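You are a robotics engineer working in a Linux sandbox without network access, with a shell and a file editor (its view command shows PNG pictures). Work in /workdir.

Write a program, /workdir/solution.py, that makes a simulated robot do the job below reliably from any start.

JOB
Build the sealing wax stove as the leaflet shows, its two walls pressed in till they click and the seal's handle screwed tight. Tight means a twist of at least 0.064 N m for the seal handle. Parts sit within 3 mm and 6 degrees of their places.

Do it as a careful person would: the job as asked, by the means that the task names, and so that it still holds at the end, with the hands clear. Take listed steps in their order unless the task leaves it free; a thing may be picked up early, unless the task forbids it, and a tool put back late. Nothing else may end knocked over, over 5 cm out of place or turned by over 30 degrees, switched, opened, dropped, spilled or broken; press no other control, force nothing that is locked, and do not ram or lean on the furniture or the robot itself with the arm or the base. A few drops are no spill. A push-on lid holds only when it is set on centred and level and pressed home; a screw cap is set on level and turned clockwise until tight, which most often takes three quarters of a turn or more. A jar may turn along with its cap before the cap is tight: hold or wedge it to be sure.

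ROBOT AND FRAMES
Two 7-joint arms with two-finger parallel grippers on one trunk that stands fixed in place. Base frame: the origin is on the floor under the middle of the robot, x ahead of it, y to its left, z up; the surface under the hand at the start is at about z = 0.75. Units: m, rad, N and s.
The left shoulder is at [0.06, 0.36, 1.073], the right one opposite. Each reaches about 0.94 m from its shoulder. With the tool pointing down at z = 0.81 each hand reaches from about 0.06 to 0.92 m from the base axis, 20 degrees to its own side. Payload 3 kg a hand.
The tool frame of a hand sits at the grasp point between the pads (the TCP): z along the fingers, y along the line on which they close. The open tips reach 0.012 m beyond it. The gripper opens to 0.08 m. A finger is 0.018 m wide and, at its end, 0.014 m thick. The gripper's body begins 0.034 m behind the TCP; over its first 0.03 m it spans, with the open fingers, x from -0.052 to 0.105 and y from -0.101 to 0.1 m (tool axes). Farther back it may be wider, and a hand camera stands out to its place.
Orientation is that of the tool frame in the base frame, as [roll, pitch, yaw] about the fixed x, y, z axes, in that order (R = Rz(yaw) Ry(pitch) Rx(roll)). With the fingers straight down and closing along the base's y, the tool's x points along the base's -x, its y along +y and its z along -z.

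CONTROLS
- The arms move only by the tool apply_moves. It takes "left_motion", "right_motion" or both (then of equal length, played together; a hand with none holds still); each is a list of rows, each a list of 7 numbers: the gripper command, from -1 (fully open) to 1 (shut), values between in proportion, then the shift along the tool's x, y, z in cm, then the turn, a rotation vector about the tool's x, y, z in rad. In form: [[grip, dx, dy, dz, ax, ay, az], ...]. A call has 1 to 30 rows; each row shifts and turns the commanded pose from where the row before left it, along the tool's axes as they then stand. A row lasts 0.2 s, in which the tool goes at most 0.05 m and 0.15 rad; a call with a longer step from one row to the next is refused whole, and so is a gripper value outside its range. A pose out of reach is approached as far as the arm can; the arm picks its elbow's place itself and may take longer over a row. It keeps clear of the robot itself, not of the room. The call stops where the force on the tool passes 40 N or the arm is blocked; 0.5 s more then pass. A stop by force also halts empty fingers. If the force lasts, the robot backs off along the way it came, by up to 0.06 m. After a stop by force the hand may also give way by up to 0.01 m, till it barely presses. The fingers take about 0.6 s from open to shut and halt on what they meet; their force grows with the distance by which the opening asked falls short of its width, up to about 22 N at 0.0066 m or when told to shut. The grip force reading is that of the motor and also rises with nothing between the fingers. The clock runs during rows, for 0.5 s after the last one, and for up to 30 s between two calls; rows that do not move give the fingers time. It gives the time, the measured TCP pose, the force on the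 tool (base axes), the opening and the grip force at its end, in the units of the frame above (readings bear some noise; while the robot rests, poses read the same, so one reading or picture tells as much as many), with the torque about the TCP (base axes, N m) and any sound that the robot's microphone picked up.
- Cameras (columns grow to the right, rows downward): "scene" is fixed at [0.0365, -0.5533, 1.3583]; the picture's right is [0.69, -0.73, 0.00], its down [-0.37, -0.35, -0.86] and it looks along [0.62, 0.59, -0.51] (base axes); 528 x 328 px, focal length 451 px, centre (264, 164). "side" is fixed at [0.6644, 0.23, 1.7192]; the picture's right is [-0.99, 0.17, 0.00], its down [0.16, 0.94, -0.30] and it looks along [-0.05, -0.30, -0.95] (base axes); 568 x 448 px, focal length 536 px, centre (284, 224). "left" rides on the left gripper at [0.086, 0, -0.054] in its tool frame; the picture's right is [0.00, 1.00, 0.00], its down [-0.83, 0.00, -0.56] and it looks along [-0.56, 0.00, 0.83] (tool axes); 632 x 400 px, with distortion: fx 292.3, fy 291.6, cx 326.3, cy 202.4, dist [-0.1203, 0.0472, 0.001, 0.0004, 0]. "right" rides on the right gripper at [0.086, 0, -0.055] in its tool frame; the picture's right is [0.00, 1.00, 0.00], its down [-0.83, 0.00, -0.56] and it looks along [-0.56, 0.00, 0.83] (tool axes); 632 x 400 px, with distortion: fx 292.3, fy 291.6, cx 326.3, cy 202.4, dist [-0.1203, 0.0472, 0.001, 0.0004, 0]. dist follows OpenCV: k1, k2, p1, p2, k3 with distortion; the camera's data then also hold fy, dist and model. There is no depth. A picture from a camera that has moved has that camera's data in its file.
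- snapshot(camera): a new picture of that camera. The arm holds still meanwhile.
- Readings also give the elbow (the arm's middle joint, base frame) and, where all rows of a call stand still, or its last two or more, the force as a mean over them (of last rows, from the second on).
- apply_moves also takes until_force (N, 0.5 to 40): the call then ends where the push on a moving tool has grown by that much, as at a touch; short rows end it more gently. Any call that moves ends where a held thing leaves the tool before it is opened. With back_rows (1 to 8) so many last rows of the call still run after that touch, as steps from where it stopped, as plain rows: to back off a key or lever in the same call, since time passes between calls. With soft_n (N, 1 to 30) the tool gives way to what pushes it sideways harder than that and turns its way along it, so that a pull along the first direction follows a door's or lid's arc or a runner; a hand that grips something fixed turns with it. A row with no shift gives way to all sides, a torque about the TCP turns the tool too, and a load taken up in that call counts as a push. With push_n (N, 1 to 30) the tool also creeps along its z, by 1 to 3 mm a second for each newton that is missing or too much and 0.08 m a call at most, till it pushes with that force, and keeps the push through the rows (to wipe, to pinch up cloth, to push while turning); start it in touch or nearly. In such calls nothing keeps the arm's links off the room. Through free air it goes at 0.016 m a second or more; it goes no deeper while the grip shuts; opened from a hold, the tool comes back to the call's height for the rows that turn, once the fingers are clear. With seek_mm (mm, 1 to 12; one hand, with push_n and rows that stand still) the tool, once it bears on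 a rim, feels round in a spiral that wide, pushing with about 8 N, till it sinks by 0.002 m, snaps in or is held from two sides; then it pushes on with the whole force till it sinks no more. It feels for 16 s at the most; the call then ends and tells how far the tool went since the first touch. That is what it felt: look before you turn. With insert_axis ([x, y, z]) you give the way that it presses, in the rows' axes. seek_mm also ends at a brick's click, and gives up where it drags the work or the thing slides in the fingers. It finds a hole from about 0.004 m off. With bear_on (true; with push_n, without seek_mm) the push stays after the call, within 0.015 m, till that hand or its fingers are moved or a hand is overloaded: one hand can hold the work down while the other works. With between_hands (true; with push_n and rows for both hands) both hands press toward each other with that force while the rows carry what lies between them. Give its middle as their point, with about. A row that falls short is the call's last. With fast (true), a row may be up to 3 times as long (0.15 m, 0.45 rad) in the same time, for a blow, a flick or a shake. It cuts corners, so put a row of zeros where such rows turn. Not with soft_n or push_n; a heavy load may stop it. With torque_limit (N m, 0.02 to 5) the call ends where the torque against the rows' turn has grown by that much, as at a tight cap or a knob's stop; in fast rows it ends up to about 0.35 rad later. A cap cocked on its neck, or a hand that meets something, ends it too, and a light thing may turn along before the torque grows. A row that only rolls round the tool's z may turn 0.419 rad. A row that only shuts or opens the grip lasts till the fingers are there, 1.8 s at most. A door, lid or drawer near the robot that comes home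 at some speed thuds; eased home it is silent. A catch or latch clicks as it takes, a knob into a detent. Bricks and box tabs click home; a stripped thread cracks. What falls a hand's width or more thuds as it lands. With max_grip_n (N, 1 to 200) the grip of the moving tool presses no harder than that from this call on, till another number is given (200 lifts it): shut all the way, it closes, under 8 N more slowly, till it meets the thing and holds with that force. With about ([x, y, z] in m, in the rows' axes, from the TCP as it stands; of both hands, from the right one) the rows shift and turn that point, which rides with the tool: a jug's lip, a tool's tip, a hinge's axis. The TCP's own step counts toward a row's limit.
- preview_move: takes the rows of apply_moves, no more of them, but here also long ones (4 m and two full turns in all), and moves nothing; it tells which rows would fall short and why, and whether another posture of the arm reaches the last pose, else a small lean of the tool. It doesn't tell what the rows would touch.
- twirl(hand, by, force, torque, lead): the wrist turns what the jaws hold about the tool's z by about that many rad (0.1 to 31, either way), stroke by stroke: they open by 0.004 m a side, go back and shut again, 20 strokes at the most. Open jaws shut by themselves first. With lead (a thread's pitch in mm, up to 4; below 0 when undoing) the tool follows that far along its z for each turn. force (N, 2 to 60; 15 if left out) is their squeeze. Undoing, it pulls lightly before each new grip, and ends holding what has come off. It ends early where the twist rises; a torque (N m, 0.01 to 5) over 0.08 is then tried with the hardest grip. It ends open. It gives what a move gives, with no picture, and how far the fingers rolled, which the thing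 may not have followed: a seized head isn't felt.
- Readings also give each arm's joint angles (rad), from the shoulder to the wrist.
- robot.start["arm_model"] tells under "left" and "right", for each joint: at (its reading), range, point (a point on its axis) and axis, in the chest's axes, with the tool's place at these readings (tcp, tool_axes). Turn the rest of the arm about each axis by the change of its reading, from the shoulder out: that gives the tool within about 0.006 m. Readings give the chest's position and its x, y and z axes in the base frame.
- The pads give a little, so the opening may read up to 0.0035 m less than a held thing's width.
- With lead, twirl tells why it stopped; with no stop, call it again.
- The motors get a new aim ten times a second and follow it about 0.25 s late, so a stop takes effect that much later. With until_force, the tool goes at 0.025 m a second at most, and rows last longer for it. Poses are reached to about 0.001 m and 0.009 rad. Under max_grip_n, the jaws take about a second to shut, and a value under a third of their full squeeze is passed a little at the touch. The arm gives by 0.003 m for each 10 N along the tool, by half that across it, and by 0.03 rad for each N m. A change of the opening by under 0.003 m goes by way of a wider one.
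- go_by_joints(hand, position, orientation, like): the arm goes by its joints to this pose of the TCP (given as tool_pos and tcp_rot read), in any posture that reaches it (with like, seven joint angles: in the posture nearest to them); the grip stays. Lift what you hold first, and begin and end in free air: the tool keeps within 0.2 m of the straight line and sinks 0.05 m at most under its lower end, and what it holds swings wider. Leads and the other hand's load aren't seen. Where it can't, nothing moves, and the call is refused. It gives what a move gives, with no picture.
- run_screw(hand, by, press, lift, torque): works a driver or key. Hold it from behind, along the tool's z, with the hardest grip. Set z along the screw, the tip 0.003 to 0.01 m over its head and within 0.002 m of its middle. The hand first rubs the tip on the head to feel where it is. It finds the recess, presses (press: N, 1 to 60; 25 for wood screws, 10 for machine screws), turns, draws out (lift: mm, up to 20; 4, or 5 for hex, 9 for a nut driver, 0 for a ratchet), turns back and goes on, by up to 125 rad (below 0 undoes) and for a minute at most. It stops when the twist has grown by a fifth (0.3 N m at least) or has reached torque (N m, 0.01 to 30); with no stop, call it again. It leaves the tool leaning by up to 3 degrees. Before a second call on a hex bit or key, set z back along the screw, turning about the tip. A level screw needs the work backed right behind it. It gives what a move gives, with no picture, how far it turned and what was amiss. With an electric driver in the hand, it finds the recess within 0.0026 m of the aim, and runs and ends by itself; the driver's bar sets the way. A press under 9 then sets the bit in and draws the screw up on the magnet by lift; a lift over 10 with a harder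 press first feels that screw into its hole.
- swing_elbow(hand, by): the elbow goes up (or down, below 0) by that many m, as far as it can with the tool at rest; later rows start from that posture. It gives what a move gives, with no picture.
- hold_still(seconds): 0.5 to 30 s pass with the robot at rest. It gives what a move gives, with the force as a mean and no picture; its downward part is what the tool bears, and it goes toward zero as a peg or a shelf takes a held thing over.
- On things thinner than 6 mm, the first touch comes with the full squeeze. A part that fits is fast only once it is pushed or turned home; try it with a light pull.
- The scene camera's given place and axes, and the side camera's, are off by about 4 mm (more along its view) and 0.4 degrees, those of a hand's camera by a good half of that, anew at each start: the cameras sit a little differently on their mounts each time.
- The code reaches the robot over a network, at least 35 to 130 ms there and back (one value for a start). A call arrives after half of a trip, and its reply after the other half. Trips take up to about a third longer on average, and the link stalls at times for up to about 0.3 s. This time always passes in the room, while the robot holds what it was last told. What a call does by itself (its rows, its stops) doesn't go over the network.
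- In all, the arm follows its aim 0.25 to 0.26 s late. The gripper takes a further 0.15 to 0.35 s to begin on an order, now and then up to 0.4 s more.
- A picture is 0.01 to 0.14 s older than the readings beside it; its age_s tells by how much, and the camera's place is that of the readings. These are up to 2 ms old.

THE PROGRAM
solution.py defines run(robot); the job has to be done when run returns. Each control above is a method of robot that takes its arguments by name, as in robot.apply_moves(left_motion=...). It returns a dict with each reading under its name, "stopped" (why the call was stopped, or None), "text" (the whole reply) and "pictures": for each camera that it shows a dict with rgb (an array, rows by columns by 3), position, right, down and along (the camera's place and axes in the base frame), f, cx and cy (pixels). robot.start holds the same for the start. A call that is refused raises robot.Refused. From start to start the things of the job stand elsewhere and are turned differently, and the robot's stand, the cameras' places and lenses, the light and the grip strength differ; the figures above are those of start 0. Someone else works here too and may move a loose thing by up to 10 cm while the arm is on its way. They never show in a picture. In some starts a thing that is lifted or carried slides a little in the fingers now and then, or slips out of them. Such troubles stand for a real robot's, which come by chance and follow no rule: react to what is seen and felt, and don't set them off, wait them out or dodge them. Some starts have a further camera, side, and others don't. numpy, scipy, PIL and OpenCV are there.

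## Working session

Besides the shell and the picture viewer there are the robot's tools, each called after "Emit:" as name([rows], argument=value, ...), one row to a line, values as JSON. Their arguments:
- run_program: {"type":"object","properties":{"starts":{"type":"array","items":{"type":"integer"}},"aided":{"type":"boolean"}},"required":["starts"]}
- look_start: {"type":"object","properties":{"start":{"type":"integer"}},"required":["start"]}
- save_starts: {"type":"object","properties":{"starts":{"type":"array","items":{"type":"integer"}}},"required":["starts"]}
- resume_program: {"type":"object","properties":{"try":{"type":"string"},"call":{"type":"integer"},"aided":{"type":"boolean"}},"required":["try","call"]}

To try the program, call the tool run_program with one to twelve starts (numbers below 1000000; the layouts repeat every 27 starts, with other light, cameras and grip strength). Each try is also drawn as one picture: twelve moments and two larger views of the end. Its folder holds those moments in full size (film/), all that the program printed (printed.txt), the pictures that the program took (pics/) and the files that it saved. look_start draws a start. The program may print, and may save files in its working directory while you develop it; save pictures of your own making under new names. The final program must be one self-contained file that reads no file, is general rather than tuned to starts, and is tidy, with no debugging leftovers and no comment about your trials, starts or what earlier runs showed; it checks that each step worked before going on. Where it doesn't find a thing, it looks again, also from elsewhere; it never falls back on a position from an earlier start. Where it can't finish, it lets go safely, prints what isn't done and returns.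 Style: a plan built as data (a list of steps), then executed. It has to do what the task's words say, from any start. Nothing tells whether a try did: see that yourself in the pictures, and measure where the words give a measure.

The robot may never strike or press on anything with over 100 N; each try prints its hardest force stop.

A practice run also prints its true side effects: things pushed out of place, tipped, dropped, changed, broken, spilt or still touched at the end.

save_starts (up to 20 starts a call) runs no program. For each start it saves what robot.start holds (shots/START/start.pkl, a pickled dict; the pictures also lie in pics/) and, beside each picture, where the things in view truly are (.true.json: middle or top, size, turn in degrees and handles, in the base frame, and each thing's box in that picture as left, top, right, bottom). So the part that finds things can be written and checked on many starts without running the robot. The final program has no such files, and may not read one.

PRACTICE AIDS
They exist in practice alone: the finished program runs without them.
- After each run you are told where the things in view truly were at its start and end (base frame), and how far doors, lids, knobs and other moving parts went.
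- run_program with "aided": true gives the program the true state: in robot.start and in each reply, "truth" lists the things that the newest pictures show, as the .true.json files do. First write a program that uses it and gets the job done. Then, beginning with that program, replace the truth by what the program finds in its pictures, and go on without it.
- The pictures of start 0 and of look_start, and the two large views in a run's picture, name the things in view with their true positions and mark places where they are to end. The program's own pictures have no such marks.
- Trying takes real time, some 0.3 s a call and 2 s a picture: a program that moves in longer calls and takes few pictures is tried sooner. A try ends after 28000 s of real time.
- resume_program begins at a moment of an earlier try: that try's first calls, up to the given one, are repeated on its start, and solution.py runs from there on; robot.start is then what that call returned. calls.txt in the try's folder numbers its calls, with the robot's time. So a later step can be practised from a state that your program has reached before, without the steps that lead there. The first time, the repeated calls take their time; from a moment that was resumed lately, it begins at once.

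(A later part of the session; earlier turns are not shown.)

```bash
cd /workdir; sed -n 1130,1620p /tmp/final.py
```

```text
def sits(name, body, seat):
    """Tells whether the body is at the seat, in one of the ways round that it fits there."""
    shift, turn = body.middle - carry(seat, body.shape.middle), turn_of(inverse(seat) @ body.pose)[2]
    period = 2 * math.pi / KINDS[name].symmetry
    return length(shift[:2]) < 2.5 * MM and abs(shift[2]) < 2 * MM and body.tilt < 6 * DEG \
        and (period < 20 * DEG or abs(math.remainder(turn, period)) < 4 * DEG)


class Lookout:
    """Finds the things of the job and keeps the bench's knowledge of them up to date."""

    def __init__(self, bench):
        self.bench, self.bodies = bench, bench.bodies
        self.seated = []
        self.surveys = itertools.cycle(SURVEYS)

    def survey(self):
        """Pictures of the whole work place, each time from other places."""
        targets, views = next(self.surveys), []
        for arm in self.bench.arms:
            for x, y in targets[arm.side]:
                views += self.bench.look(arm, carry(self.bodies["board"].pose, np.array([x, y, 0])), [(0.25, 0, 0)])
        return views

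    def find_board(self, views):
        middle = Body(BOARD, pose((0.6, 0, BOARD_TOP), -Z * math.pi / 2))
        finder = Finder(BOARD, views, self.bench.scene(), 800)
        board = finder.sweep(middle, 0.1 * FLAT + 0.5 * YAW, 0.03 * FLAT + 0.1 * YAW, edges=0)[0]
        board = refine(board, views, self.bench.scene(), 0.02 * FLAT + 0.03 * YAW, (10, 6, 4, 3))
        evidence, size = finder.colour_fit(views, board.middle[None], board.pose[None, :3, :3])
        if evidence[0] < 0.3 * size[0]:
            return False
        self.set_board(board.pose if board.pose[0, 1] > 0 else board.pose @ spins(2)[1])
        return True

    def set_board(self, place):
        self.bodies.update(board=Body(BOARD, place), rests=Body(RESTS, place), rails=Body(RAILS, place))
        self.bench.heading = math.atan2(place[1, 1], place[0, 1])

    def find_leaflet(self, views):
        """The leaflet leans back behind the board."""
        board = self.bodies["board"].pose
        behind = Body(LEAFLET_FOOT, board @ pose((0, 0.14, TABLE_TOP - BOARD_TOP), -X * 25 * DEG))
        scene, spread = self.bench.scene("leaflet"), (0.02, 0.006, 0, 0, 0, 0.02)
        face = Finder(LEAFLET_FOOT, views, scene, 600).sweep(behind, (0.08, 0.012, 0, 0, 0, 0.04), spread, board[:3, :3])[0]
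        self.bodies["leaflet"] = Body(LEAFLET, refine(face, views, scene, spread, (4, 3, 2), board[:3, :3]).pose)

    def move_slab(self, slab):
        """Takes note of the slab's place; the parts in it go along."""
        for name in self.seated:
            self.bodies[name] = Body(KINDS[name].shape, slab.pose @ inverse(self.bodies["slab"].pose) @ self.bodies[name].pose)
        self.bodies["slab"] = slab

    def find_slab(self, views):
        scene = self.bench.scene("slab", *self.seated)
        middle = Body(SLAB, shifted(self.bodies["board"].pose, Z * (SLAB_TOP - BOARD_TOP)))
        finder = Finder(SLAB, views, scene, 600)
        slab = finder.sweep(middle, (0.1, 0.05, 0, 0, 0, 3), 0.02 * FLAT + 0.2 * YAW, middle.pose[:3, :3], edges=0)[0]
        views = finder.nearest_views(slab.middle)
        if not views:
            return False
        slabs = [refine(Body(SLAB, slab.pose @ way), views, scene, 0.01 * FLAT + 0.05 * YAW, (8, 5, 3, 2, 1.5))
                 for way in spins(2)]
        if self.seated:
            slabs = [min(slabs, key=lambda slab: apart(slab.pose, self.bodies["slab"].pose)[1])]
        shares = [np.mean([support(refine(slab, [view], scene, MOUNT_SPREAD, (4, 3, 2, 1.5)), [view], scene)
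                           for view in views]) for slab in slabs]
        if max(shares) > 0.35:
            self.move_slab(slabs[np.argmax(shares)])
        return max(shares) > 0.35

    def calibrate(self, arm):
        """Finds how the hand's camera sits on its mount, by seeing the slab from several sides."""
        slab, turn = self.bodies["slab"].pose, arm.outward * 55 * DEG
        views = self.bench.look(arm, slab[:3, 3], [(0.17, 0, -turn), (0.13, 0, 0), (0.19, 0, turn)])

        def model(numbers, view):
            return inverse(view.given @ pose(numbers[3:6], numbers[6:])) @ slab @ pose((*numbers[:2], 0), Z * numbers[2])

        if len(views) > 1:
            numbers = align(SLAB, views, self.bench.scene("slab"), model,
                            [0.01, 0.01, 0.05, 0.003, 0.003, 0.004, 0.006, 0.006, 0.006], (10, 8, 6, 4, 3, 2, 1.5, 1.5))
            arm.mount = pose(numbers[3:6], numbers[6:])
            self.move_slab(Body(SLAB, slab @ pose((*numbers[:2], 0), Z * numbers[2])))
        return views, all(support(self.bodies["slab"], [view], self.bench.scene("slab")) > 0.3 for view in views)

    def guesses(self, name):
        """Where the part was last seen, and the racks on the board that are made for it."""
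        shape, board = KINDS[name].shape, self.bodies["board"].pose
        racks = [Body(shape, board @ pose(np.array(place) * MM)) for place in RACKS.get(shape, ())]
        free = [rack for rack in racks if all(length(rack.middle - body.middle) > 0.02
                                              for body in self.bench.scene(name) if body.shape is shape)]
        return [self.bodies[name], *free] if name in self.bodies else free

    def candidates(self, name, views, area, tilts, enough):
        """What in these pictures may be the part, each with its merit, best first."""
        finder, found = Finder(KINDS[name].shape, views, self.bench.scene(name)), []
        board, slab = self.bodies["board"].pose, self.bodies["slab"].pose
        searches = [finder.search(grid(shifted(board, Z * 12 * MM), *area), tilts)]
        if finder.shape is LIGHT:
            searches.append(finder.comb(grid(slab, (-0.087, 0.1), (-0.03, 0.04), 0.03)))
        if set(WALLS) <= set(self.seated):
            searches.append(finder.search(grid(shifted(slab, Z * 55 * MM), (-0.095, 0.01), (-0.035, 0.035)), tilts))
        for body, merit in itertools.chain(map(finder.confirm, self.guesses(name)), *searches):
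            if merit > LIKELY / 2:
                found.append((body, merit))
            if merit > enough:
                break
        return sorted(found, key=lambda each: -each[1])

    def best_candidate(self, name, views):
        return next(iter(self.candidates(name, views, WIDE_AREA, (*KINDS[name].tilts, LEANING), SURE)), (None, 0.0))

    def locate(self, name, arm=None):
        """Sees the part from close by, after a search if it is not where it was. Gives the pictures."""
        leads, searches = self.guesses(name)[:1], 0
        for _ in range(10):
            if not leads:
                if searches == len(SURVEYS):
                    break
                searches += 1
                leads = [body for body, _ in self.candidates(name, self.survey(), WIDE_AREA, KINDS[name].tilts, SURE)]
                continue
            lead = self.bodies[name] = leads.pop(0)
            looker = arm if arm and self.bench.vantage(arm, lead.middle) is not None else self.bench.nearest_arm(lead.middle)
            views = self.bench.look(looker, lead.middle, CLOSE_STANDS)
            body, merit = self.best_candidate(name, views)
            if merit < SURE:
                views += self.bench.look(looker, (body if merit > LIKELY else lead).middle, OTHER_STANDS)
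                body, merit = self.best_candidate(name, views)
            del self.bodies[name]
            if merit > LIKELY and length(body.middle - lead.middle) < 0.035:
                self.bodies[name] = body
                return views
            if merit > LIKELY:
                leads.insert(0, body)
        raise Missing(f"the {name} is not to be seen")

    def still_there(self, name, view):
        """Tells whether the picture shows the part where it was last seen."""
        body, scene = self.bodies[name], self.bench.scene(name)
        seen = refine(body, [view], scene, 2 * MM * FLAT, (4, 3, 2))
        share = max(support(seen, [view], scene), Finder(body.shape, [view], scene).merit(seen))
        return share > 0.27 and length(seen.middle - body.middle) < 3 * MM

    def track_slab(self, views):
        """Fits the slab anew to the pictures, with the walls once these stand in it.
        Tells whether it is still about where it was."""
        shape, walls = (WALLED_SLAB, WALLS) if set(WALLS) <= set(self.seated) else (SLAB, ())
        scene = self.bench.scene("slab", *walls) + [body for view in views for body in view.arm.load(view.tool)]
        slab = refine(Body(shape, self.bodies["slab"].pose), views, scene, 2 * MM * FLAT + 0.02 * YAW, (6, 4, 3, 2, 1.5))
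        share = support(slab, views, scene)
        if share > 0.3:
            self.move_slab(Body(SLAB, slab.pose))
        return share > 0.3

    def follow_slab(self, arm):
        """Finds the slab after it has been moved."""
        for attempt in range(1 + len(SURVEYS)):
            views = self.survey() if attempt else self.bench.look(arm, self.bodies["slab"].middle, WIDE_STANDS)
            if self.find_slab(views):
                if self.track_slab(self.bench.look(arm, self.bodies["slab"].middle, CLOSE_STANDS)):
                    return
        raise Trouble("the slab is not to be seen")

    def in_seat(self, step, views):
        """The part as the pictures show it in or on its seat, and whether it sits there as it should."""
        seat, scene = self.bodies[step.part], self.bench.scene(step.part)
        finder, depth = Finder(seat.shape, views, scene), step.depth * MM
        perched = Body(seat.shape, shifted(seat.pose, Z * 0.6 * depth))
        guesses = [seat, *finder.sweep(perched, (2.5 * MM, 2.5 * MM, depth / 2, 0.06, 0.06, 0.03), 0.4 * FREE_SPREAD, colours=0.3)]
        if seat.shape is PAN:
            guesses.append(finder.spin(seat, views))
        seen = max((refine(guess, views, scene, FREE_SPREAD * 0.5, (4, 3, 2, 1.5)) for guess in guesses),
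                   key=lambda body: support(body, views, scene))
        return seen, support(seen, views, scene) > 0.35 and sits(step.part, seen, seat.pose)

    def track_on_stud(self, name, seat, view):
        """Fits the part to a picture at all heights over its seat; tells whether it shows there."""
        scene, spread = self.bench.scene(name), FREE_SPREAD * (0.2, 0.2, 0.5, 0.2, 0.2, 0)
        bodies = [refine(Body(KINDS[name].shape, shifted(seat, Z * height * MM)), [view], scene, spread, (3, 2, 1.5))
                  for height in range(0, 10, 2)]
        shares = [support(body, [view], scene) for body in bodies]
        self.bodies[name] = bodies[np.argmax(shares)]
        return max(shares) > 0.3

    def track_load(self, view):
        """Fits the held part anew to a picture of its hand's camera; tells whether it shows there.
        That it has slid or turned in the fingers is believed only if this fits clearly better."""
        expected, axes = view.arm.load(view.tool)[0], view.tool[:3, :3]
        spread = np.array([1.5 * MM, MM, 1.5 * MM, 0.03, 0.06, 0.06])
        slid = Finder(expected.shape, [view], self.bench.scene("slab")).sweep(
            expected, (4 * MM, 0, 5 * MM, 0, 0.2, 0.05), spread * (2, 0.5, 2, 0.5, 2, 1), axes, colours=0.3)
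        slid += [Body(expected.shape, shifted(expected.pose, -Z * drop * MM)) for drop in (3, 6, 9, 12)]
        bodies = [refine(body, [view], [], spread, (4, 3, 2, 1.5), axes) for body in (expected, *slid)]
        trust = [1] + [0.78 - 0.3 * angle_between(body.pose[:3, 2], expected.pose[:3, 2]) for body in bodies[1:]]
        shares = np.multiply(trust, [support(body, [view], []) for body in bodies])
        best = bodies[np.argmax(shares)]
        if max(shares) > 0.25:
            view.arm.held = Body(best.shape, inverse(view.tool) @ best.pose)
        return max(shares) > 0.25

    def take_stock(self):
        """Finds board, slab, leaflet and parts, and calibrates the hands' cameras."""
        arms = {arm.side: arm for arm in self.bench.arms}
        views = [View(picture, arms.get(camera)) for camera, picture in self.bench.robot.start["pictures"].items()]
        if not self.find_board(views):
            for arm in self.bench.arms:
                self.bench.travel(arm, pose((0.45, arm.outward * 0.22, TABLE_TOP + 0.35)) @ DOWN)
                views.append(self.bench.snap(arm))
            if not self.find_board(views):
                raise Trouble("the project board is not to be seen")
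        for _ in SURVEYS:
            views = self.survey()
            self.find_leaflet(views)
            if self.find_slab(views):
                more, calibrated = zip(*map(self.calibrate, self.bench.arms[::-1]))
                if all(calibrated):
                    break
        else:
            raise Trouble("the slab is not to be seen")
        views += sum(more, [])
        self.set_board(refine(self.bodies["board"], views, self.bench.scene("board"), 5 * MM * FLAT + 0.02 * YAW, (6, 4, 3)).pose)
        self.find_leaflet(views)
        doubtful = []
        for name in SEARCH_ORDER:
            for body, merit in self.candidates(name, views, NEAR_AREA, KINDS[name].tilts[:1], SURE - 0.06)[:1]:
                self.bodies[name] = body
                if merit > SURE - 0.06:
                    break
            else:
                doubtful.append(name)
        for name in doubtful:
            with contextlib.suppress(Trouble):
                self.locate(name)


# ---------------------------------------------------------------------------- choosing grasps

RELEASE = 7 * MM
MOST_LEAN = 68 * DEG
LOW_GROUND = (TABLE, BOARD, RESTS)
TIPS = np.array([(9, 0, 12), (-9, 0, 12)]) * MM


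@dataclass
class Hold:
    """A way to move a part: the tool's pose in the part's frame, and the part's pose at the end,
    which is its seat if the way is direct."""
    cost: float
    grasp: np.ndarray
    width: float
    target: np.ndarray
    direct: bool = False
    arm: Arm = None
    opening: float = 0.0


def squared(shortfall):
    return np.maximum(shortfall, 0) ** 2


def lean_of(tools):
    return np.arccos(np.clip(-tools[..., 2, 2], -1, 1))


def grasps_by(grip):
    """All grasps by one grip: tool poses in the part's frame, widths, costs and families.
    Those of one family differ only in where the pads touch the part."""
    axis, height = np.linspace(grip.low, grip.high, 24)[:, None] * Z * MM, grip.high - grip.low
    grasps, costs, pitches = [], [], []
    for pitch, aside, offset in itertools.product(range(-180, 180, 10), {-grip.play, 0, grip.play},
                                                  {-grip.offset, grip.offset}):
        band = axis + (X * aside + Y * offset) * MM
        for x, z in itertools.product((-4, 0, 4), range(-21, 8)):
            grasp = pose(band.mean(0), Y * pitch * DEG) @ DOWN @ pose((x * MM, 0, z * MM))
            on_pad = carry(inverse(grasp), band) / MM
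            on_pad = on_pad[(abs(on_pad[:, 0]) < 8) & (on_pad[:, 2] > -8) & (on_pad[:, 2] < 11.5)]
            bite = len(on_pad) / len(band) * height / min(height, 9)
            if bite > 0.4 and carry(grasp, TIPS)[:, 2].min() > grip.shoulder * MM:
                grasps.append(grasp)
                costs.append(grip.handicap + 2.5 * bool(aside) + 3 * squared(1 - bite)
                             + (on_pad[:, 0].mean() / 10) ** 2 + ((on_pad[:, 2].mean() - 3) / 14) ** 2)
                pitches.append(pitch + np.sign(aside) + 3 * np.sign(offset))
    bearings = np.add.outer((0, 180), grip.bearings).ravel()
    turned = np.array([pose(turn=Z * bearing * DEG) for bearing in bearings])[:, None] @ np.array(grasps)
    return (turned.reshape(-1, 4, 4), np.full(turned.size // 16, grip.width * MM), np.tile(costs, len(bearings)),
            np.add.outer(bearings * 1e3 + grip.width * 1e7, pitches).ravel())


@functools.cache
def grasps_of(kind):
    return [np.concatenate(column) for column in zip(*map(grasps_by, kind.grips))]


def hand_corners(opening):
    """The corners of the hand, and how far each should keep from the ground."""
    bodies = hand(np.eye(4), opening)
    corners = [np.vstack([carry(body.pose, solid.corners[:, ::len(solid.outline) // 4].reshape(-1, 3))
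                          for solid in body.shape.solids]) for body in bodies]
    return np.vstack(corners), np.repeat([6 * MM, 1.8 * MM, 1.8 * MM], list(map(len, corners)))


class Planner:
    """Chooses arm and grasp so that the hand is free and in reach both where it picks a part up
    and where it puts it down."""

    def __init__(self, bench):
        self.bench = bench

    def grazing(self, tools, widths, height_at):
        """What it costs for each of the tool poses to come as near to a surface as it does."""
        costs = np.where(lean_of(tools) < MOST_LEAN, 0, math.inf)
        for width in np.unique(widths):
            chosen = (costs == 0) & (widths == width)
            corners, margins = hand_corners(width + 10 * MM)
            points = spread_out(tools[chosen, :3, :3], corners, tools[chosen, :3, 3])
            lack = (margins - points[..., 2] + height_at(points)).max(1)
            costs[chosen] = np.where(lack < 1.4 * MM, squared(lack / (0.5 * MM)), math.inf)
        return costs

    def usable_grasps(self, name):
        """The part's grasps that stay above the ground where it lies."""
        grasps, widths, costs, families = grasps_of(KINDS[name])
        tools = self.bench.bodies[name].pose @ grasps
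        costs = costs + self.awkwardness(tools) + (tools[:, 2, 1] / 0.25) ** 2
        costs += self.grazing(tools, widths, lambda points: ground(points, self.bench.scene(name)))
        return [column[costs < math.inf] for column in (grasps, widths, costs, families)]

    def awkwardness(self, tools):
        """Upright hands are best, with the camera on the robot's side."""
        ahead = tools[..., :2, 1] @ (-math.sin(self.bench.heading), math.cos(self.bench.heading))
        lean = lean_of(tools) / (40 * DEG)
        return lean + lean ** 2 + (np.arccos(np.clip(ahead, -1, 1)) / (130 * DEG)) ** 3

    def to_seat(self, step, seat, arms):
        """The best way to move the part straight to its seat, or None."""
        grasps, widths, costs, families = self.usable_grasps(step.part)
        rim, board = -0.02 if step.part == "hob" else (step.depth - step.slide) * MM, BOARD_TOP - seat[2, 3]
        costs += self.grazing(grasps, widths, lambda points: np.where(dot(points, points) < 0.06 ** 2, rim, board))
        if step.fastening == "screw":
            costs[np.hypot(grasps[:, 0, 3], grasps[:, 1, 3]) + lean_of(grasps) > 1e-3] = math.inf
        targets = seat @ np.array(spins(KINDS[step.part].symmetry))
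        holds = [Hold(costs[k] + extra, grasps[k], widths[k], target, True) for k in best_of(families, costs)
                 for target, extra in zip(targets, self.awkwardness(targets @ grasps[k]))]
        return self.choose(step.part, holds, arms, ("slab", step.host), step.slide * MM)

    def roominess(self, places, *ignored):
        """How far each place is from the nearest thing, as seen from above."""
        things = points_of(self.bench.scene("table", "board", *ignored))[::4]
        return np.array([np.hypot(*(things - place)[:, :2].T).min() for place in places])

    def spare_spots(self):
        """A few places on the board with much room round them."""
        board = self.bench.bodies["board"].pose
        places = grid(board, (-0.24, 0.25), (-0.075, 0.08), 0.01).reshape(-1, 3)
        gaps, middle = self.roominess(places), carry(board, np.array([0.05, -0.05, 0]))
        spots = []
        for k in np.argsort(0.12 * np.linalg.norm(places - middle, axis=1) - np.minimum(gaps, 0.08)):
            if gaps[k] > 0.03 and len(spots) < 4 and all(length(places[k] - spot) > 0.07 for spot in spots):
                spots.append(places[k])
        return spots

    def to_spare_spot(self, name, seat, arms):
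        """The best way to put the part down on the board so that it is easier to take, or None.
        It should stand turned as in its seat, or else lie with room for a leaning hand at its top end."""
        kind = KINDS[name]
        grasps, widths, costs, families = self.usable_grasps(name)
        places = np.array([[pose(spot, Z * self.bench.heading) @ spin for spin in spins(12)] for spot in self.spare_spots()])
        places = places.reshape(-1, 12, 4, 4)
        leaning = places @ pose(Z * 15 * MM, Y * 40 * DEG) @ DOWN
        outlooks = np.array([min(30, *(self.effort(arm, tool, 0.04, name) for arm in self.bench.arms))
                             for tool in leaning.reshape(-1, 4, 4)]).reshape(-1, 12)
        places, holds = places.reshape(-1, 4, 4), []
        for pitch in range(-60, 61, 10):
            tool = pose(turn=Y * pitch * DEG) @ DOWN
            parts = tool @ inverse(grasps)
            heights = -spread_out(parts[:, :3, :3], kind.shape.points[::3], parts[:, :3, 3])[..., 2].min(1)
            tools = tool + heights[:, None, None] * (pose(Z) - pose())
            tilts = np.degrees(np.arccos(np.clip(parts[:, 2, 2], -1, 1)))
            grazing = self.grazing(tools, widths, lambda points: 0)
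            for rest in kind.tilts:
                total = costs + grazing + ((tilts - rest) / 15) ** 2 + rest / 5
                total[abs(tilts - rest) > (4 if rest else kind.slack + 4) + 10 * (0 < rest < 180)] = math.inf
                for k in best_of(families, total)[:30]:
                    targets = places @ tools[k] @ inverse(grasps[k])
                    if rest:
                        extras = np.roll(outlooks, 6 * (parts[k, 0, 2] < 0), 1).ravel()
                    else:
                        yaws = np.arctan2(targets[:, 1, 0], targets[:, 0, 0]) - math.atan2(seat[1, 0], seat[0, 0])
                        extras = (1 - np.cos(yaws * kind.symmetry)) / kind.symmetry ** 2
                    extras = total[k] + extras + self.awkwardness(places @ tools[k]) + 0.01 * np.arange(len(places))
                    holds += [Hold(cost, grasps[k], widths[k], target) for cost, target in zip(extras, targets)]
        return self.choose(name, holds, arms)

    def to_shove(self, name):
        """The arm, and the poses between which its shut fingers push the part to where it has more room."""
        part, board, options = self.bench.bodies[name], self.bench.bodies["board"].pose, []
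        points, things = points_of([part]), self.bench.scene(name, "table")
        for way, stroke in itertools.product(spins(16), (0.05, 0.03)):
            ahead = way[:3, 0]
            track = [Body(part.shape, shifted(part.pose, Z * 3 * MM + ahead * stroke * share)) for share in (0.3, 0.6, 0.9)]
            if room(track, things) < min(0, room([part], things)) or carry(inverse(board), track[-1].middle)[1] < -0.13:
                continue
            cost = squared((0.08 - self.roominess([track[-1].middle], name)[0]) / 0.015) - 30 * stroke
            for spin, lean in itertools.product(spins(2), (0, 30 * DEG)):
                tool = pose(part.middle, board[:3, 0] * lean) @ way @ spin @ DOWN
                tips = points_of(fingers(tool, 0))
                tips = tips[tips[:, 2] < tips[:, 2].min() + np.ptp(points[:, 2]) + 2 * MM]
                start = ahead * ((points @ ahead).min() - (tips @ ahead).max() - 4 * MM)
                swept = tips + start + np.linspace(0, stroke, 5)[:, None, None] * ahead
                start[2] = (ground(swept, things) - tips[:, 2]).max() + 1.5 * MM
                if tips[:, 2].min() + start[2] < points[:, 2].max() - 2 * MM:
                    tools = [shifted(tool, start + ahead * stroke * share) for share in (0, 0.5, 1)]
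                    options += [(cost + sum(self.effort(arm, tool, 0, name) for tool in tools) / 3, arm, *tools[::2])
                                for arm in self.bench.arms]
        return cheapest(options)

    def effort(self, arm, tool, opening, *ignored):
        """What it costs to have this hand at this pose."""
        cost = self.awkwardness(tool) + self.crowding(tool, opening, *ignored)
        return cost + self.strain(arm, tool) if cost < math.inf else cost

    def way_down(self, arm, target):
        """Where on the board the held part can be put, tilted as it would be at the target."""
        level = pose(-target[:3, 3]) @ target
        level = shifted(level, -Z * points_of([Body(arm.held.shape, level)])[:, 2].min())
        targets = [pose(spot) @ spin @ level for spot in self.spare_spots() for spin in spins(8)]
        return cheapest((self.effort(arm, target @ inverse(arm.held.pose), arm.width + RELEASE), target)
                        for target in targets)[0]

    def to_press(self, name):
        """The arm, and the pose in which its shut fingers touch the top of a wall."""
        top = self.bench.bodies[name].pose @ pose(Z * 58 * MM)
        tools = [top @ spin @ pose(turn=X * lean * DEG) @ DOWN @ pose(-Z * 12 * MM)
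                 for spin in spins(4) for lean in (0, 15, -15)]
        return cheapest((self.effort(arm, tool, 0, name, "hob"), arm, tool) for tool in tools for arm in self.bench.arms)

    def crowding(self, tool, opening, *hosts):
        """What it costs to have the hand here, among the things. The fingers may come close to
        the hosts, and to the slab from above."""
        bodies = hand(tool, opening)
        if points_of(bodies[1:])[:, 2].min() > SLAB_TOP:
            hosts += ("slab",)
        gap = room(bodies, [body for body in self.bench.scene(*hosts) if body.shape not in LOW_GROUND])
        if "slab" in hosts:
            gap = min(gap, room(bodies[:1], [self.bench.bodies["slab"]]))
        return squared((11 * MM - gap) / (5 * MM)) if gap > 2 * MM else math.inf

    def strain(self, arm, tool):
        """What it costs the arm to come down to this pose."""
        postures = [arm.posture(tool)]
        if postures[0] is None or arm.posture(arm.raised(shifted(tool, Z * 0.05))) is None:
            return math.inf
        joints = postures[0]
        return squared((1.25 - joints[3]) / 0.35) + squared((0.55 - abs(joints[5])) / 0.2) \
            + squared((abs(joints[6]) - 2.2) / 0.4) + squared((0.02 - arm.outward * tool[1, 3]) / 0.25)

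    def picking(self, name, hold):
        """What it costs to take the part so, and the opening to do it with."""
        part = self.bench.bodies[name]
        tool = part.pose @ hold.grasp
        if room(hand(tool, hold.width), [part]) < -1.5 * MM:
            return math.inf, 0.0
        ways = [(self.crowding(tool, hold.width + extra, name) + handicap, hold.width + extra)
                for extra, handicap in ((16 * MM, 0), (9 * MM, 0.7))
                if all(room(hand(shifted(tool, Z * rise * MM), hold.width + extra), [part]) > MM for rise in (0, 15))]
        return min(ways, default=(math.inf, 0.0))

    def choose(self, name, holds, arms, hosts=(), drop=0.0):
        """The hold that costs least when crowding and strain are counted in, or None.
        The part is let go by the drop above its target."""
        known, best = {}, Hold(math.inf, None, 0, None)

        def once(label, tool, work):
            key = label, (tool.round(4) + 0.0).tobytes()
            if key not in known:
                known[key] = work()
            return known[key]

        for hold in sorted(holds, key=lambda hold: hold.cost):
            if hold.cost > best.cost - 0.05:
                break
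            first, last = self.bench.bodies[name].pose @ hold.grasp, shifted(hold.target, Z * drop) @ hold.grasp
            extra, opening = once("pick", first, lambda: self.picking(name, hold))
            for arm in arms:
                total = hold.cost + extra
                for label, tool, work in (
                        (arm.side, first, lambda: self.strain(arm, first)),
                        ("put", last, lambda: self.crowding(last, hold.width + RELEASE, name, *hosts)),
                        (arm.side, last, lambda: self.strain(arm, last))):
```

```bash
cd /workdir; sed -n 1620,1975p /tmp/final.py
```

```text
                        (arm.side, last, lambda: self.strain(arm, last))):
                    if total < best.cost:
                        total += once(label, tool, work)
                if total < best.cost:
                    best = Hold(total, hold.grasp, hold.width, hold.target, hold.direct, arm, opening)
        return best if best.arm else None


def best_of(families, costs):
    """The index of the cheapest possible member of each family, cheapest first."""
    order = np.argsort(costs)[:np.count_nonzero(costs < math.inf)]
    return order[np.sort(np.unique(families[order], return_index=True)[1])]


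def cheapest(options):
    """Of tuples that begin with a cost, the rest of the one that costs least."""
    best = min(options, key=lambda option: option[0], default=(math.inf,))
    if best[0] == math.inf:
        raise Trouble("there is no room for the hand")
    return best[1:]


# ---------------------------------------------------------------------------- building

ATTEMPTS = 12
SQUEEZE = 15
TWIST, PITCH = 0.12, 1.25


class Builder:
    """Carries out the steps of the plan and checks each of them."""

    def __init__(self, robot):
        self.robot = Listener(robot)
        self.bench = Bench(self.robot)
        self.lookout, self.planner = Lookout(self.bench), Planner(self.bench)
        self.bodies, self.seated = self.bench.bodies, self.lookout.seated
        self.arm = self.bench.arms[0]
        self.set_aside = set()
        self.misses = collections.defaultdict(lambda: np.zeros(3))

    def seat_of(self, step):
        return self.bodies[step.host].pose @ pose(np.array(step.place) * MM)

    def is_at_seat(self, step):
        """Tells whether the part is known to be in its seat or just on top of it."""
        return {step.part, step.host} <= self.bodies.keys() and self.bodies[step.part].tilt < 15 * DEG \
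            and apart(self.bodies[step.part].pose, self.seat_of(step))[0] < 14 * MM

    def plan_hold(self, step, arms):
        """The part goes straight to its seat unless that is impossible or, the first time, very awkward."""
        seat = self.seat_of(step)
        hold = self.planner.to_seat(step, seat, arms)
        if hold and (hold.cost < 8 or step.part in self.set_aside):
            return hold
        return self.planner.to_spare_spot(step.part, seat, arms) or hold

    def trade_for_twin(self, name):
        """Lets a part that has fallen over change names with a like one that stands."""
        for twin, kind in KINDS.items():
            if kind is KINDS[name] and twin in self.bodies and twin not in self.seated \
                    and self.bodies[twin].tilt < 20 * DEG < self.bodies[name].tilt:
                self.bodies[name], self.bodies[twin] = self.bodies[twin], self.bodies[name]
                return True
        return False

    def prepare(self, step):
        """Sees the part with the hand that is to take it, and gives the hold; None if it is in its seat."""
        if step.part not in self.bodies:
            self.lookout.locate(step.part)
        hold = self.plan_hold(step, self.bench.arms)
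        for _ in range(2):
            arm = hold.arm if hold else self.bench.nearest_arm(self.bodies[step.part].middle)
            self.lookout.locate(step.part, arm)
            if self.trade_for_twin(step.part):
                return self.prepare(step)
            if step.fastening != "screw" and sits(step.part, self.bodies[step.part], self.seat_of(step)):
                return None
            hold = self.plan_hold(step, self.bench.arms)
            own = self.plan_hold(step, [arm]) if hold and hold.arm is not arm else hold
            if own and own.direct == hold.direct and own.cost < hold.cost + 2:
                return own
        if not hold:
            self.shove(step.part)
            raise Trouble(f"no hand could take the {step.part} where it lay")
        return hold

    def shove(self, name):
        """Pushes a part that lies awkwardly to where there is more room."""
        self.arm, first, last = self.planner.to_shove(name)
        self.arm.opening = 0
        self.bench.travel(self.arm, shifted(first, Z * 0.04))
        if not self.arm.glide(first, 4 * MM, until_force=4):
            self.arm.glide(last, 4 * MM, until_force=6)
            self.bodies[name] = Body(KINDS[name].shape, shifted(self.bodies[name].pose, (self.arm.tool - first)[:3, 3]))
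            self.arm.glide(shifted(self.arm.tool, 0.1 * (first - last)[:3, 3]))

    def grasp(self, name, hold):
        arm, body = hold.arm, self.bodies[name]
        self.arm, arm.opening, tool = arm, hold.opening, body.pose @ hold.grasp
        above = shifted(tool, Z * (points_of([body])[:, 2].max() - carry(tool, TIPS)[:, 2].min() + 10 * MM))
        self.bench.travel(arm, shifted(above, Z * 15 * MM))
        arm.glide(above)
        if not self.lookout.still_there(name, self.bench.snap(arm)):
            raise Trouble(f"the {name} is no longer where it was")
        for _ in range(2):
            touched = (arm.tool - tool)[2, 3] > 0.6 * MM and arm.glide(tool, 4 * MM, until_force=4)
            if touched and (arm.tool - tool)[2, 3] > 1.5 * MM:
                raise Trouble(f"the fingers met something on their way down to the {name}")
        arm.set_opening(0, max_grip_n=SQUEEZE)
        if not -4.5 * MM < arm.width - hold.width < 2.5 * MM:
            raise Trouble(f"the fingers did not close on the {name} as they should")
        arm.held = Body(body.shape, shifted(inverse(hold.grasp), (inverse(arm.tool) @ tool)[:3, 3] * (1, 0, 1)))
        del self.bodies[name]

    def lift(self):
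        return self.arm.glide(shifted(self.arm.tool, Z * 0.02), 5 * MM)

    def holds(self, hold):
        return bool(self.arm.held) and self.arm.width > hold.width - 4.5 * MM

    def tool_for(self, target, rise=0.0):
        """The tool's pose that has the held part at the target, or so many mm above it."""
        return shifted(target, Z * rise * MM) @ inverse(self.arm.held.pose)

    def height_over(self, target):
        """How many mm the held part is above the target."""
        return (self.arm.load(self.arm.tool)[0].middle - carry(target, self.arm.held.shape.middle))[2] / MM

    def line_up(self, step, on_slab):
        """Brings the held part to just above its seat, and gives the pose that it will have there."""
        arm, target = self.arm, self.bodies["slab"].pose @ on_slab
        self.bench.travel(arm, arm.raised(self.tool_for(target, step.depth + 20)))
        for rise in (10, 3):
            view = self.bench.snap(arm)
            if not self.lookout.track_load(view):
                raise Trouble(f"the {step.part} does not show between the fingers")
            if not self.lookout.track_slab([view]):
                self.lookout.follow_slab(arm)
                raise Trouble("the slab was no longer where it had been")
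            target = self.bodies["slab"].pose @ on_slab
            if arm.glide(self.tool_for(target, step.depth + rise), 4 * MM, until_force=5):
                raise Trouble(f"the {step.part} met something above its seat")
        target = shifted(target, -arm.tool[:3, :3] @ self.misses[step, arm])
        arm.settle(self.tool_for(target, step.depth + 1.5))
        return target

    def push_down(self, force, **options):
        rows, down = self.arm.rows([], still=3), -self.arm.tool[2, :3]
        return self.arm.play(rows, push_n=force, insert_axis=down.tolist(), **options)

    def insert(self, step, target):
        """Feels the held part into its seat."""
        clicks = self.clicks()
        self.arm.glide(self.tool_for(target, step.slide or -1.5), MM, until_force=2.5)
        if step.fastening == "click":
            if self.clicks() <= clicks:
                self.push_down(12, seek_mm=3)
            if self.height_over(target) > 2.5:
                raise Trouble(f"the {step.part} does not go into its slot")
        elif step.fastening == "screw":
            self.screw(step, target)
        elif not step.slide and self.height_over(target) > step.depth - 2.3:
            self.push_down(6, seek_mm=3)
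            if self.height_over(target) > step.depth - 1:
                raise Trouble(f"the {step.part} does not go into its well")

    def screw(self, step, target):
        """Turns the held part down its stud till it sits there and twice withstands the twist."""
        arm, grip, by, held_fast = self.arm, KINDS[step.part].grips[0], 4, 0
        arm.held = None
        for _ in range(9):
            reply = arm.note(self.robot.twirl(hand=arm.side, by=by, force=SQUEEZE, torque=TWIST, lead=PITCH))
            arm.set_opening((grip.width + 14) * MM)
            if not self.lookout.track_on_stud(step.part, target, self.bench.snap(arm)):
                raise Trouble(f"the {step.part} did not stay on its stud")
            gap = max(0, (self.bodies[step.part].pose - target)[2, 3] / MM)
            held_fast = held_fast + 1 if "twist" in (reply["stopped"] or "") and gap < 2 else 0
            if held_fast == 2:
                return
            by = min(18.0, 6 + float(gap) / PITCH * 2 * math.pi)
            tool = pose(carry(target, Z * (grip.high - 3 + gap / 2) * MM), Z * arm.bearing(arm.tool)[6]) @ DOWN
            if arm.glide(tool, 4 * MM, until_force=4):
                raise Trouble(f"the fingers met something beside the {step.part}")
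        raise Trouble(f"the {step.part} does not get tight")

    def let_go(self, name):
        """Opens the fingers a little and takes them straight up."""
        arm = self.arm
        if arm.opening < arm.width - 2 * MM:
            arm.set_opening(arm.width + RELEASE + 1.5 * MM)
        for body in arm.load(arm.tool):
            self.bodies[name] = body
        arm.held = None
        arm.glide(shifted(arm.tool, Z * 0.03), 8 * MM)

    def put_down(self, name, target):
        self.bench.travel(self.arm, self.arm.raised(self.tool_for(target, 25)))
        self.lookout.track_load(self.bench.snap(self.arm))
        self.arm.glide(self.tool_for(target, 8), 5 * MM, until_force=4)
        self.arm.glide(self.tool_for(target, -5), MM, until_force=2.5)
        self.let_go(name)
        self.set_aside.add(name)

    def put_in(self, step, hold):
        """Takes the held part to its seat, with a few tries."""
        on_slab = inverse(self.bodies["slab"].pose) @ hold.target
        for tries_left in (2, 1, 0):
            try:
                return self.insert(step, self.line_up(step, on_slab))
            except Trouble as trouble:
                if not tries_left or not self.holds(hold):
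                    raise
                print(f"Trying again, as {trouble}.")
                self.lift()

    def free_hand(self, name, hold):
        """Leaves the hand empty and clear after trouble."""
        arm = self.arm
        if self.holds(hold):
            with contextlib.suppress(Trouble):
                self.lift()
                return self.put_down(name, self.planner.way_down(arm, hold.target))
        for body in arm.load(arm.tool):
            points = points_of([body])
            fall = Z * (ground(points, self.bench.scene()) - points[:, 2]).max()
            if self.holds(hold):
                arm.glide(shifted(arm.tool, fall), 2 * MM, until_force=2.5)
            else:
                self.bodies[name], arm.held = Body(body.shape, shifted(body.pose, fall)), None
        self.let_go(name)

    def verify(self, step):
        """Sees from two sides, or else from two more, whether the part sits in its seat."""
        seen = self.bodies[step.part]
        for stands in (CLOSE_STANDS, OTHER_STANDS):
            views = self.bench.look(self.arm, self.bodies[step.part].middle, stands)
            if views and not self.lookout.track_slab(views):
                self.lookout.follow_slab(self.arm)
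            elif views:
                seen, seated = self.lookout.in_seat(step, views)
                if seated:
                    return True
        print(f"The {step.part} is not seen in its seat.")
        self.seated.remove(step.part)
        self.bodies[step.part] = seen
        return False

    def inspect(self):
        """Tells whether all that has been fitted is still in its place, from the top down."""
        middle, fitted, covered = self.bodies["slab"].middle + Z * 0.03, len(self.seated), set()
        self.arm = self.bench.nearest_arm(middle)
        views = self.bench.look(self.arm, middle, CLOSE_STANDS)
        if not self.lookout.track_slab(views):
            self.lookout.follow_slab(self.arm)
        for step in reversed(PLAN):
            if step.part in set(self.seated) - covered and not self.lookout.in_seat(step, views)[1]:
                self.verify(step)
            if self.is_at_seat(step):
                covered.update(step.covers)
        return len(self.seated) == fitted

    def clicks(self):
        return self.robot.sounds.count("snap") - self.robot.sounds.count("pop")

    def loose_walls(self):
        """The fitted walls, unless all of them have been heard to click and none to come loose again."""
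        walls = [name for name in WALLS if name in self.seated]
        return walls if self.clicks() < len(walls) else []

    def press_walls(self):
        """Presses on each wall in turn, harder from round to round, till all have clicked."""
        for force, name in itertools.product((2.5, 2.5, 4, 4, 6, 9), self.loose_walls()[::-1]):
            if self.loose_walls():
                self.arm, tool = self.planner.to_press(name)
                self.arm.opening = 0
                self.bench.travel(self.arm, shifted(tool, Z * 0.02))
                self.arm.glide(shifted(tool, Z * 5 * MM), 5 * MM)
                self.arm.glide(shifted(self.arm.tool, -Z * 14 * MM), MM, until_force=force)
                self.lift()
        if self.loose_walls():
            raise Trouble("a wall does not stay clicked in")

    def count_seated(self, step):
        self.bodies[step.part] = Body(KINDS[step.part].shape, self.seat_of(step))
        self.seated.append(step.part)

    def attempt(self, step):
        """One try at a step. It may end with the part put down where it is easier to take.
        If a part that should slide home stays beside its seat, the hand allows for that next time."""
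        hold = self.prepare(step)
        if not hold:
            return self.count_seated(step)
        started = step.fastening == "screw" and self.is_at_seat(step)
        try:
            self.grasp(step.part, hold)
            if started:
                self.screw(step, self.seat_of(step))
            elif self.lift() or not self.holds(hold):
                raise Trouble(f"the {step.part} did not come up with the hand")
            elif hold.direct:
                self.put_in(step, hold)
            else:
                return self.put_down(step.part, hold.target)
        except Exception:
            self.free_hand(step.part, hold)
            raise
        self.let_go(step.part)
        self.count_seated(step)
        axes = self.arm.tool[:3, :3]
        if not self.verify(step) and step.slide:
            miss = (self.bodies[step.part].pose - self.seat_of(step))[:3, 3] * (1, 1, 0)
            self.misses[step, hold.arm] += axes.T @ unit(miss) * 0.8 * MM

    def open_steps(self):
        return [step for step in PLAN if step.part not in self.seated]

    def build(self):
        """Works through the open steps. After trouble, and at the end, all that is fitted is looked over."""
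        self.lookout.take_stock()
        attempts, in_doubt = collections.Counter(), False
        while attempts[len(self.seated)] < ATTEMPTS:
            attempts[len(self.seated)] += 1
            try:
                if in_doubt and self.seated:
                    for step in self.open_steps()[:1]:
                        self.lookout.locate(step.part)
                    self.inspect()
                in_doubt = False
                self.press_walls()
                if self.open_steps():
                    self.attempt(self.open_steps()[0])
                elif self.inspect() and not self.loose_walls():
                    return
            except Trouble as trouble:
                print(f"Trying again, as {trouble}.")
                attempts[len(self.seated)] += 5 * isinstance(trouble, Missing)
                in_doubt = True
        raise Trouble("trying again does not help")


def run(robot):
    builder = Builder(robot)
    try:
        builder.build()
        print("The stove is built.")
    except Exception as trouble:
        undone = [step.part for step in builder.open_steps()] + builder.loose_walls()
        print(f"Stopped: {trouble}. Not done: {', '.join(undone) or 'the last check'}.")
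    for arm in builder.bench.arms:
        with contextlib.suppress(Trouble):
            builder.bench.park(arm)
```

```bash
cd /workdir; python build.py final; cp solution.py dev/final_v2.py; awk 'length>130' solution.py | wc -l; grep -n "dev\b\|truth\|open(" solution.py | head; python -c "import ast;ast.parse(open('solution.py').read())"
```

```text
final 1972 lines
1
```

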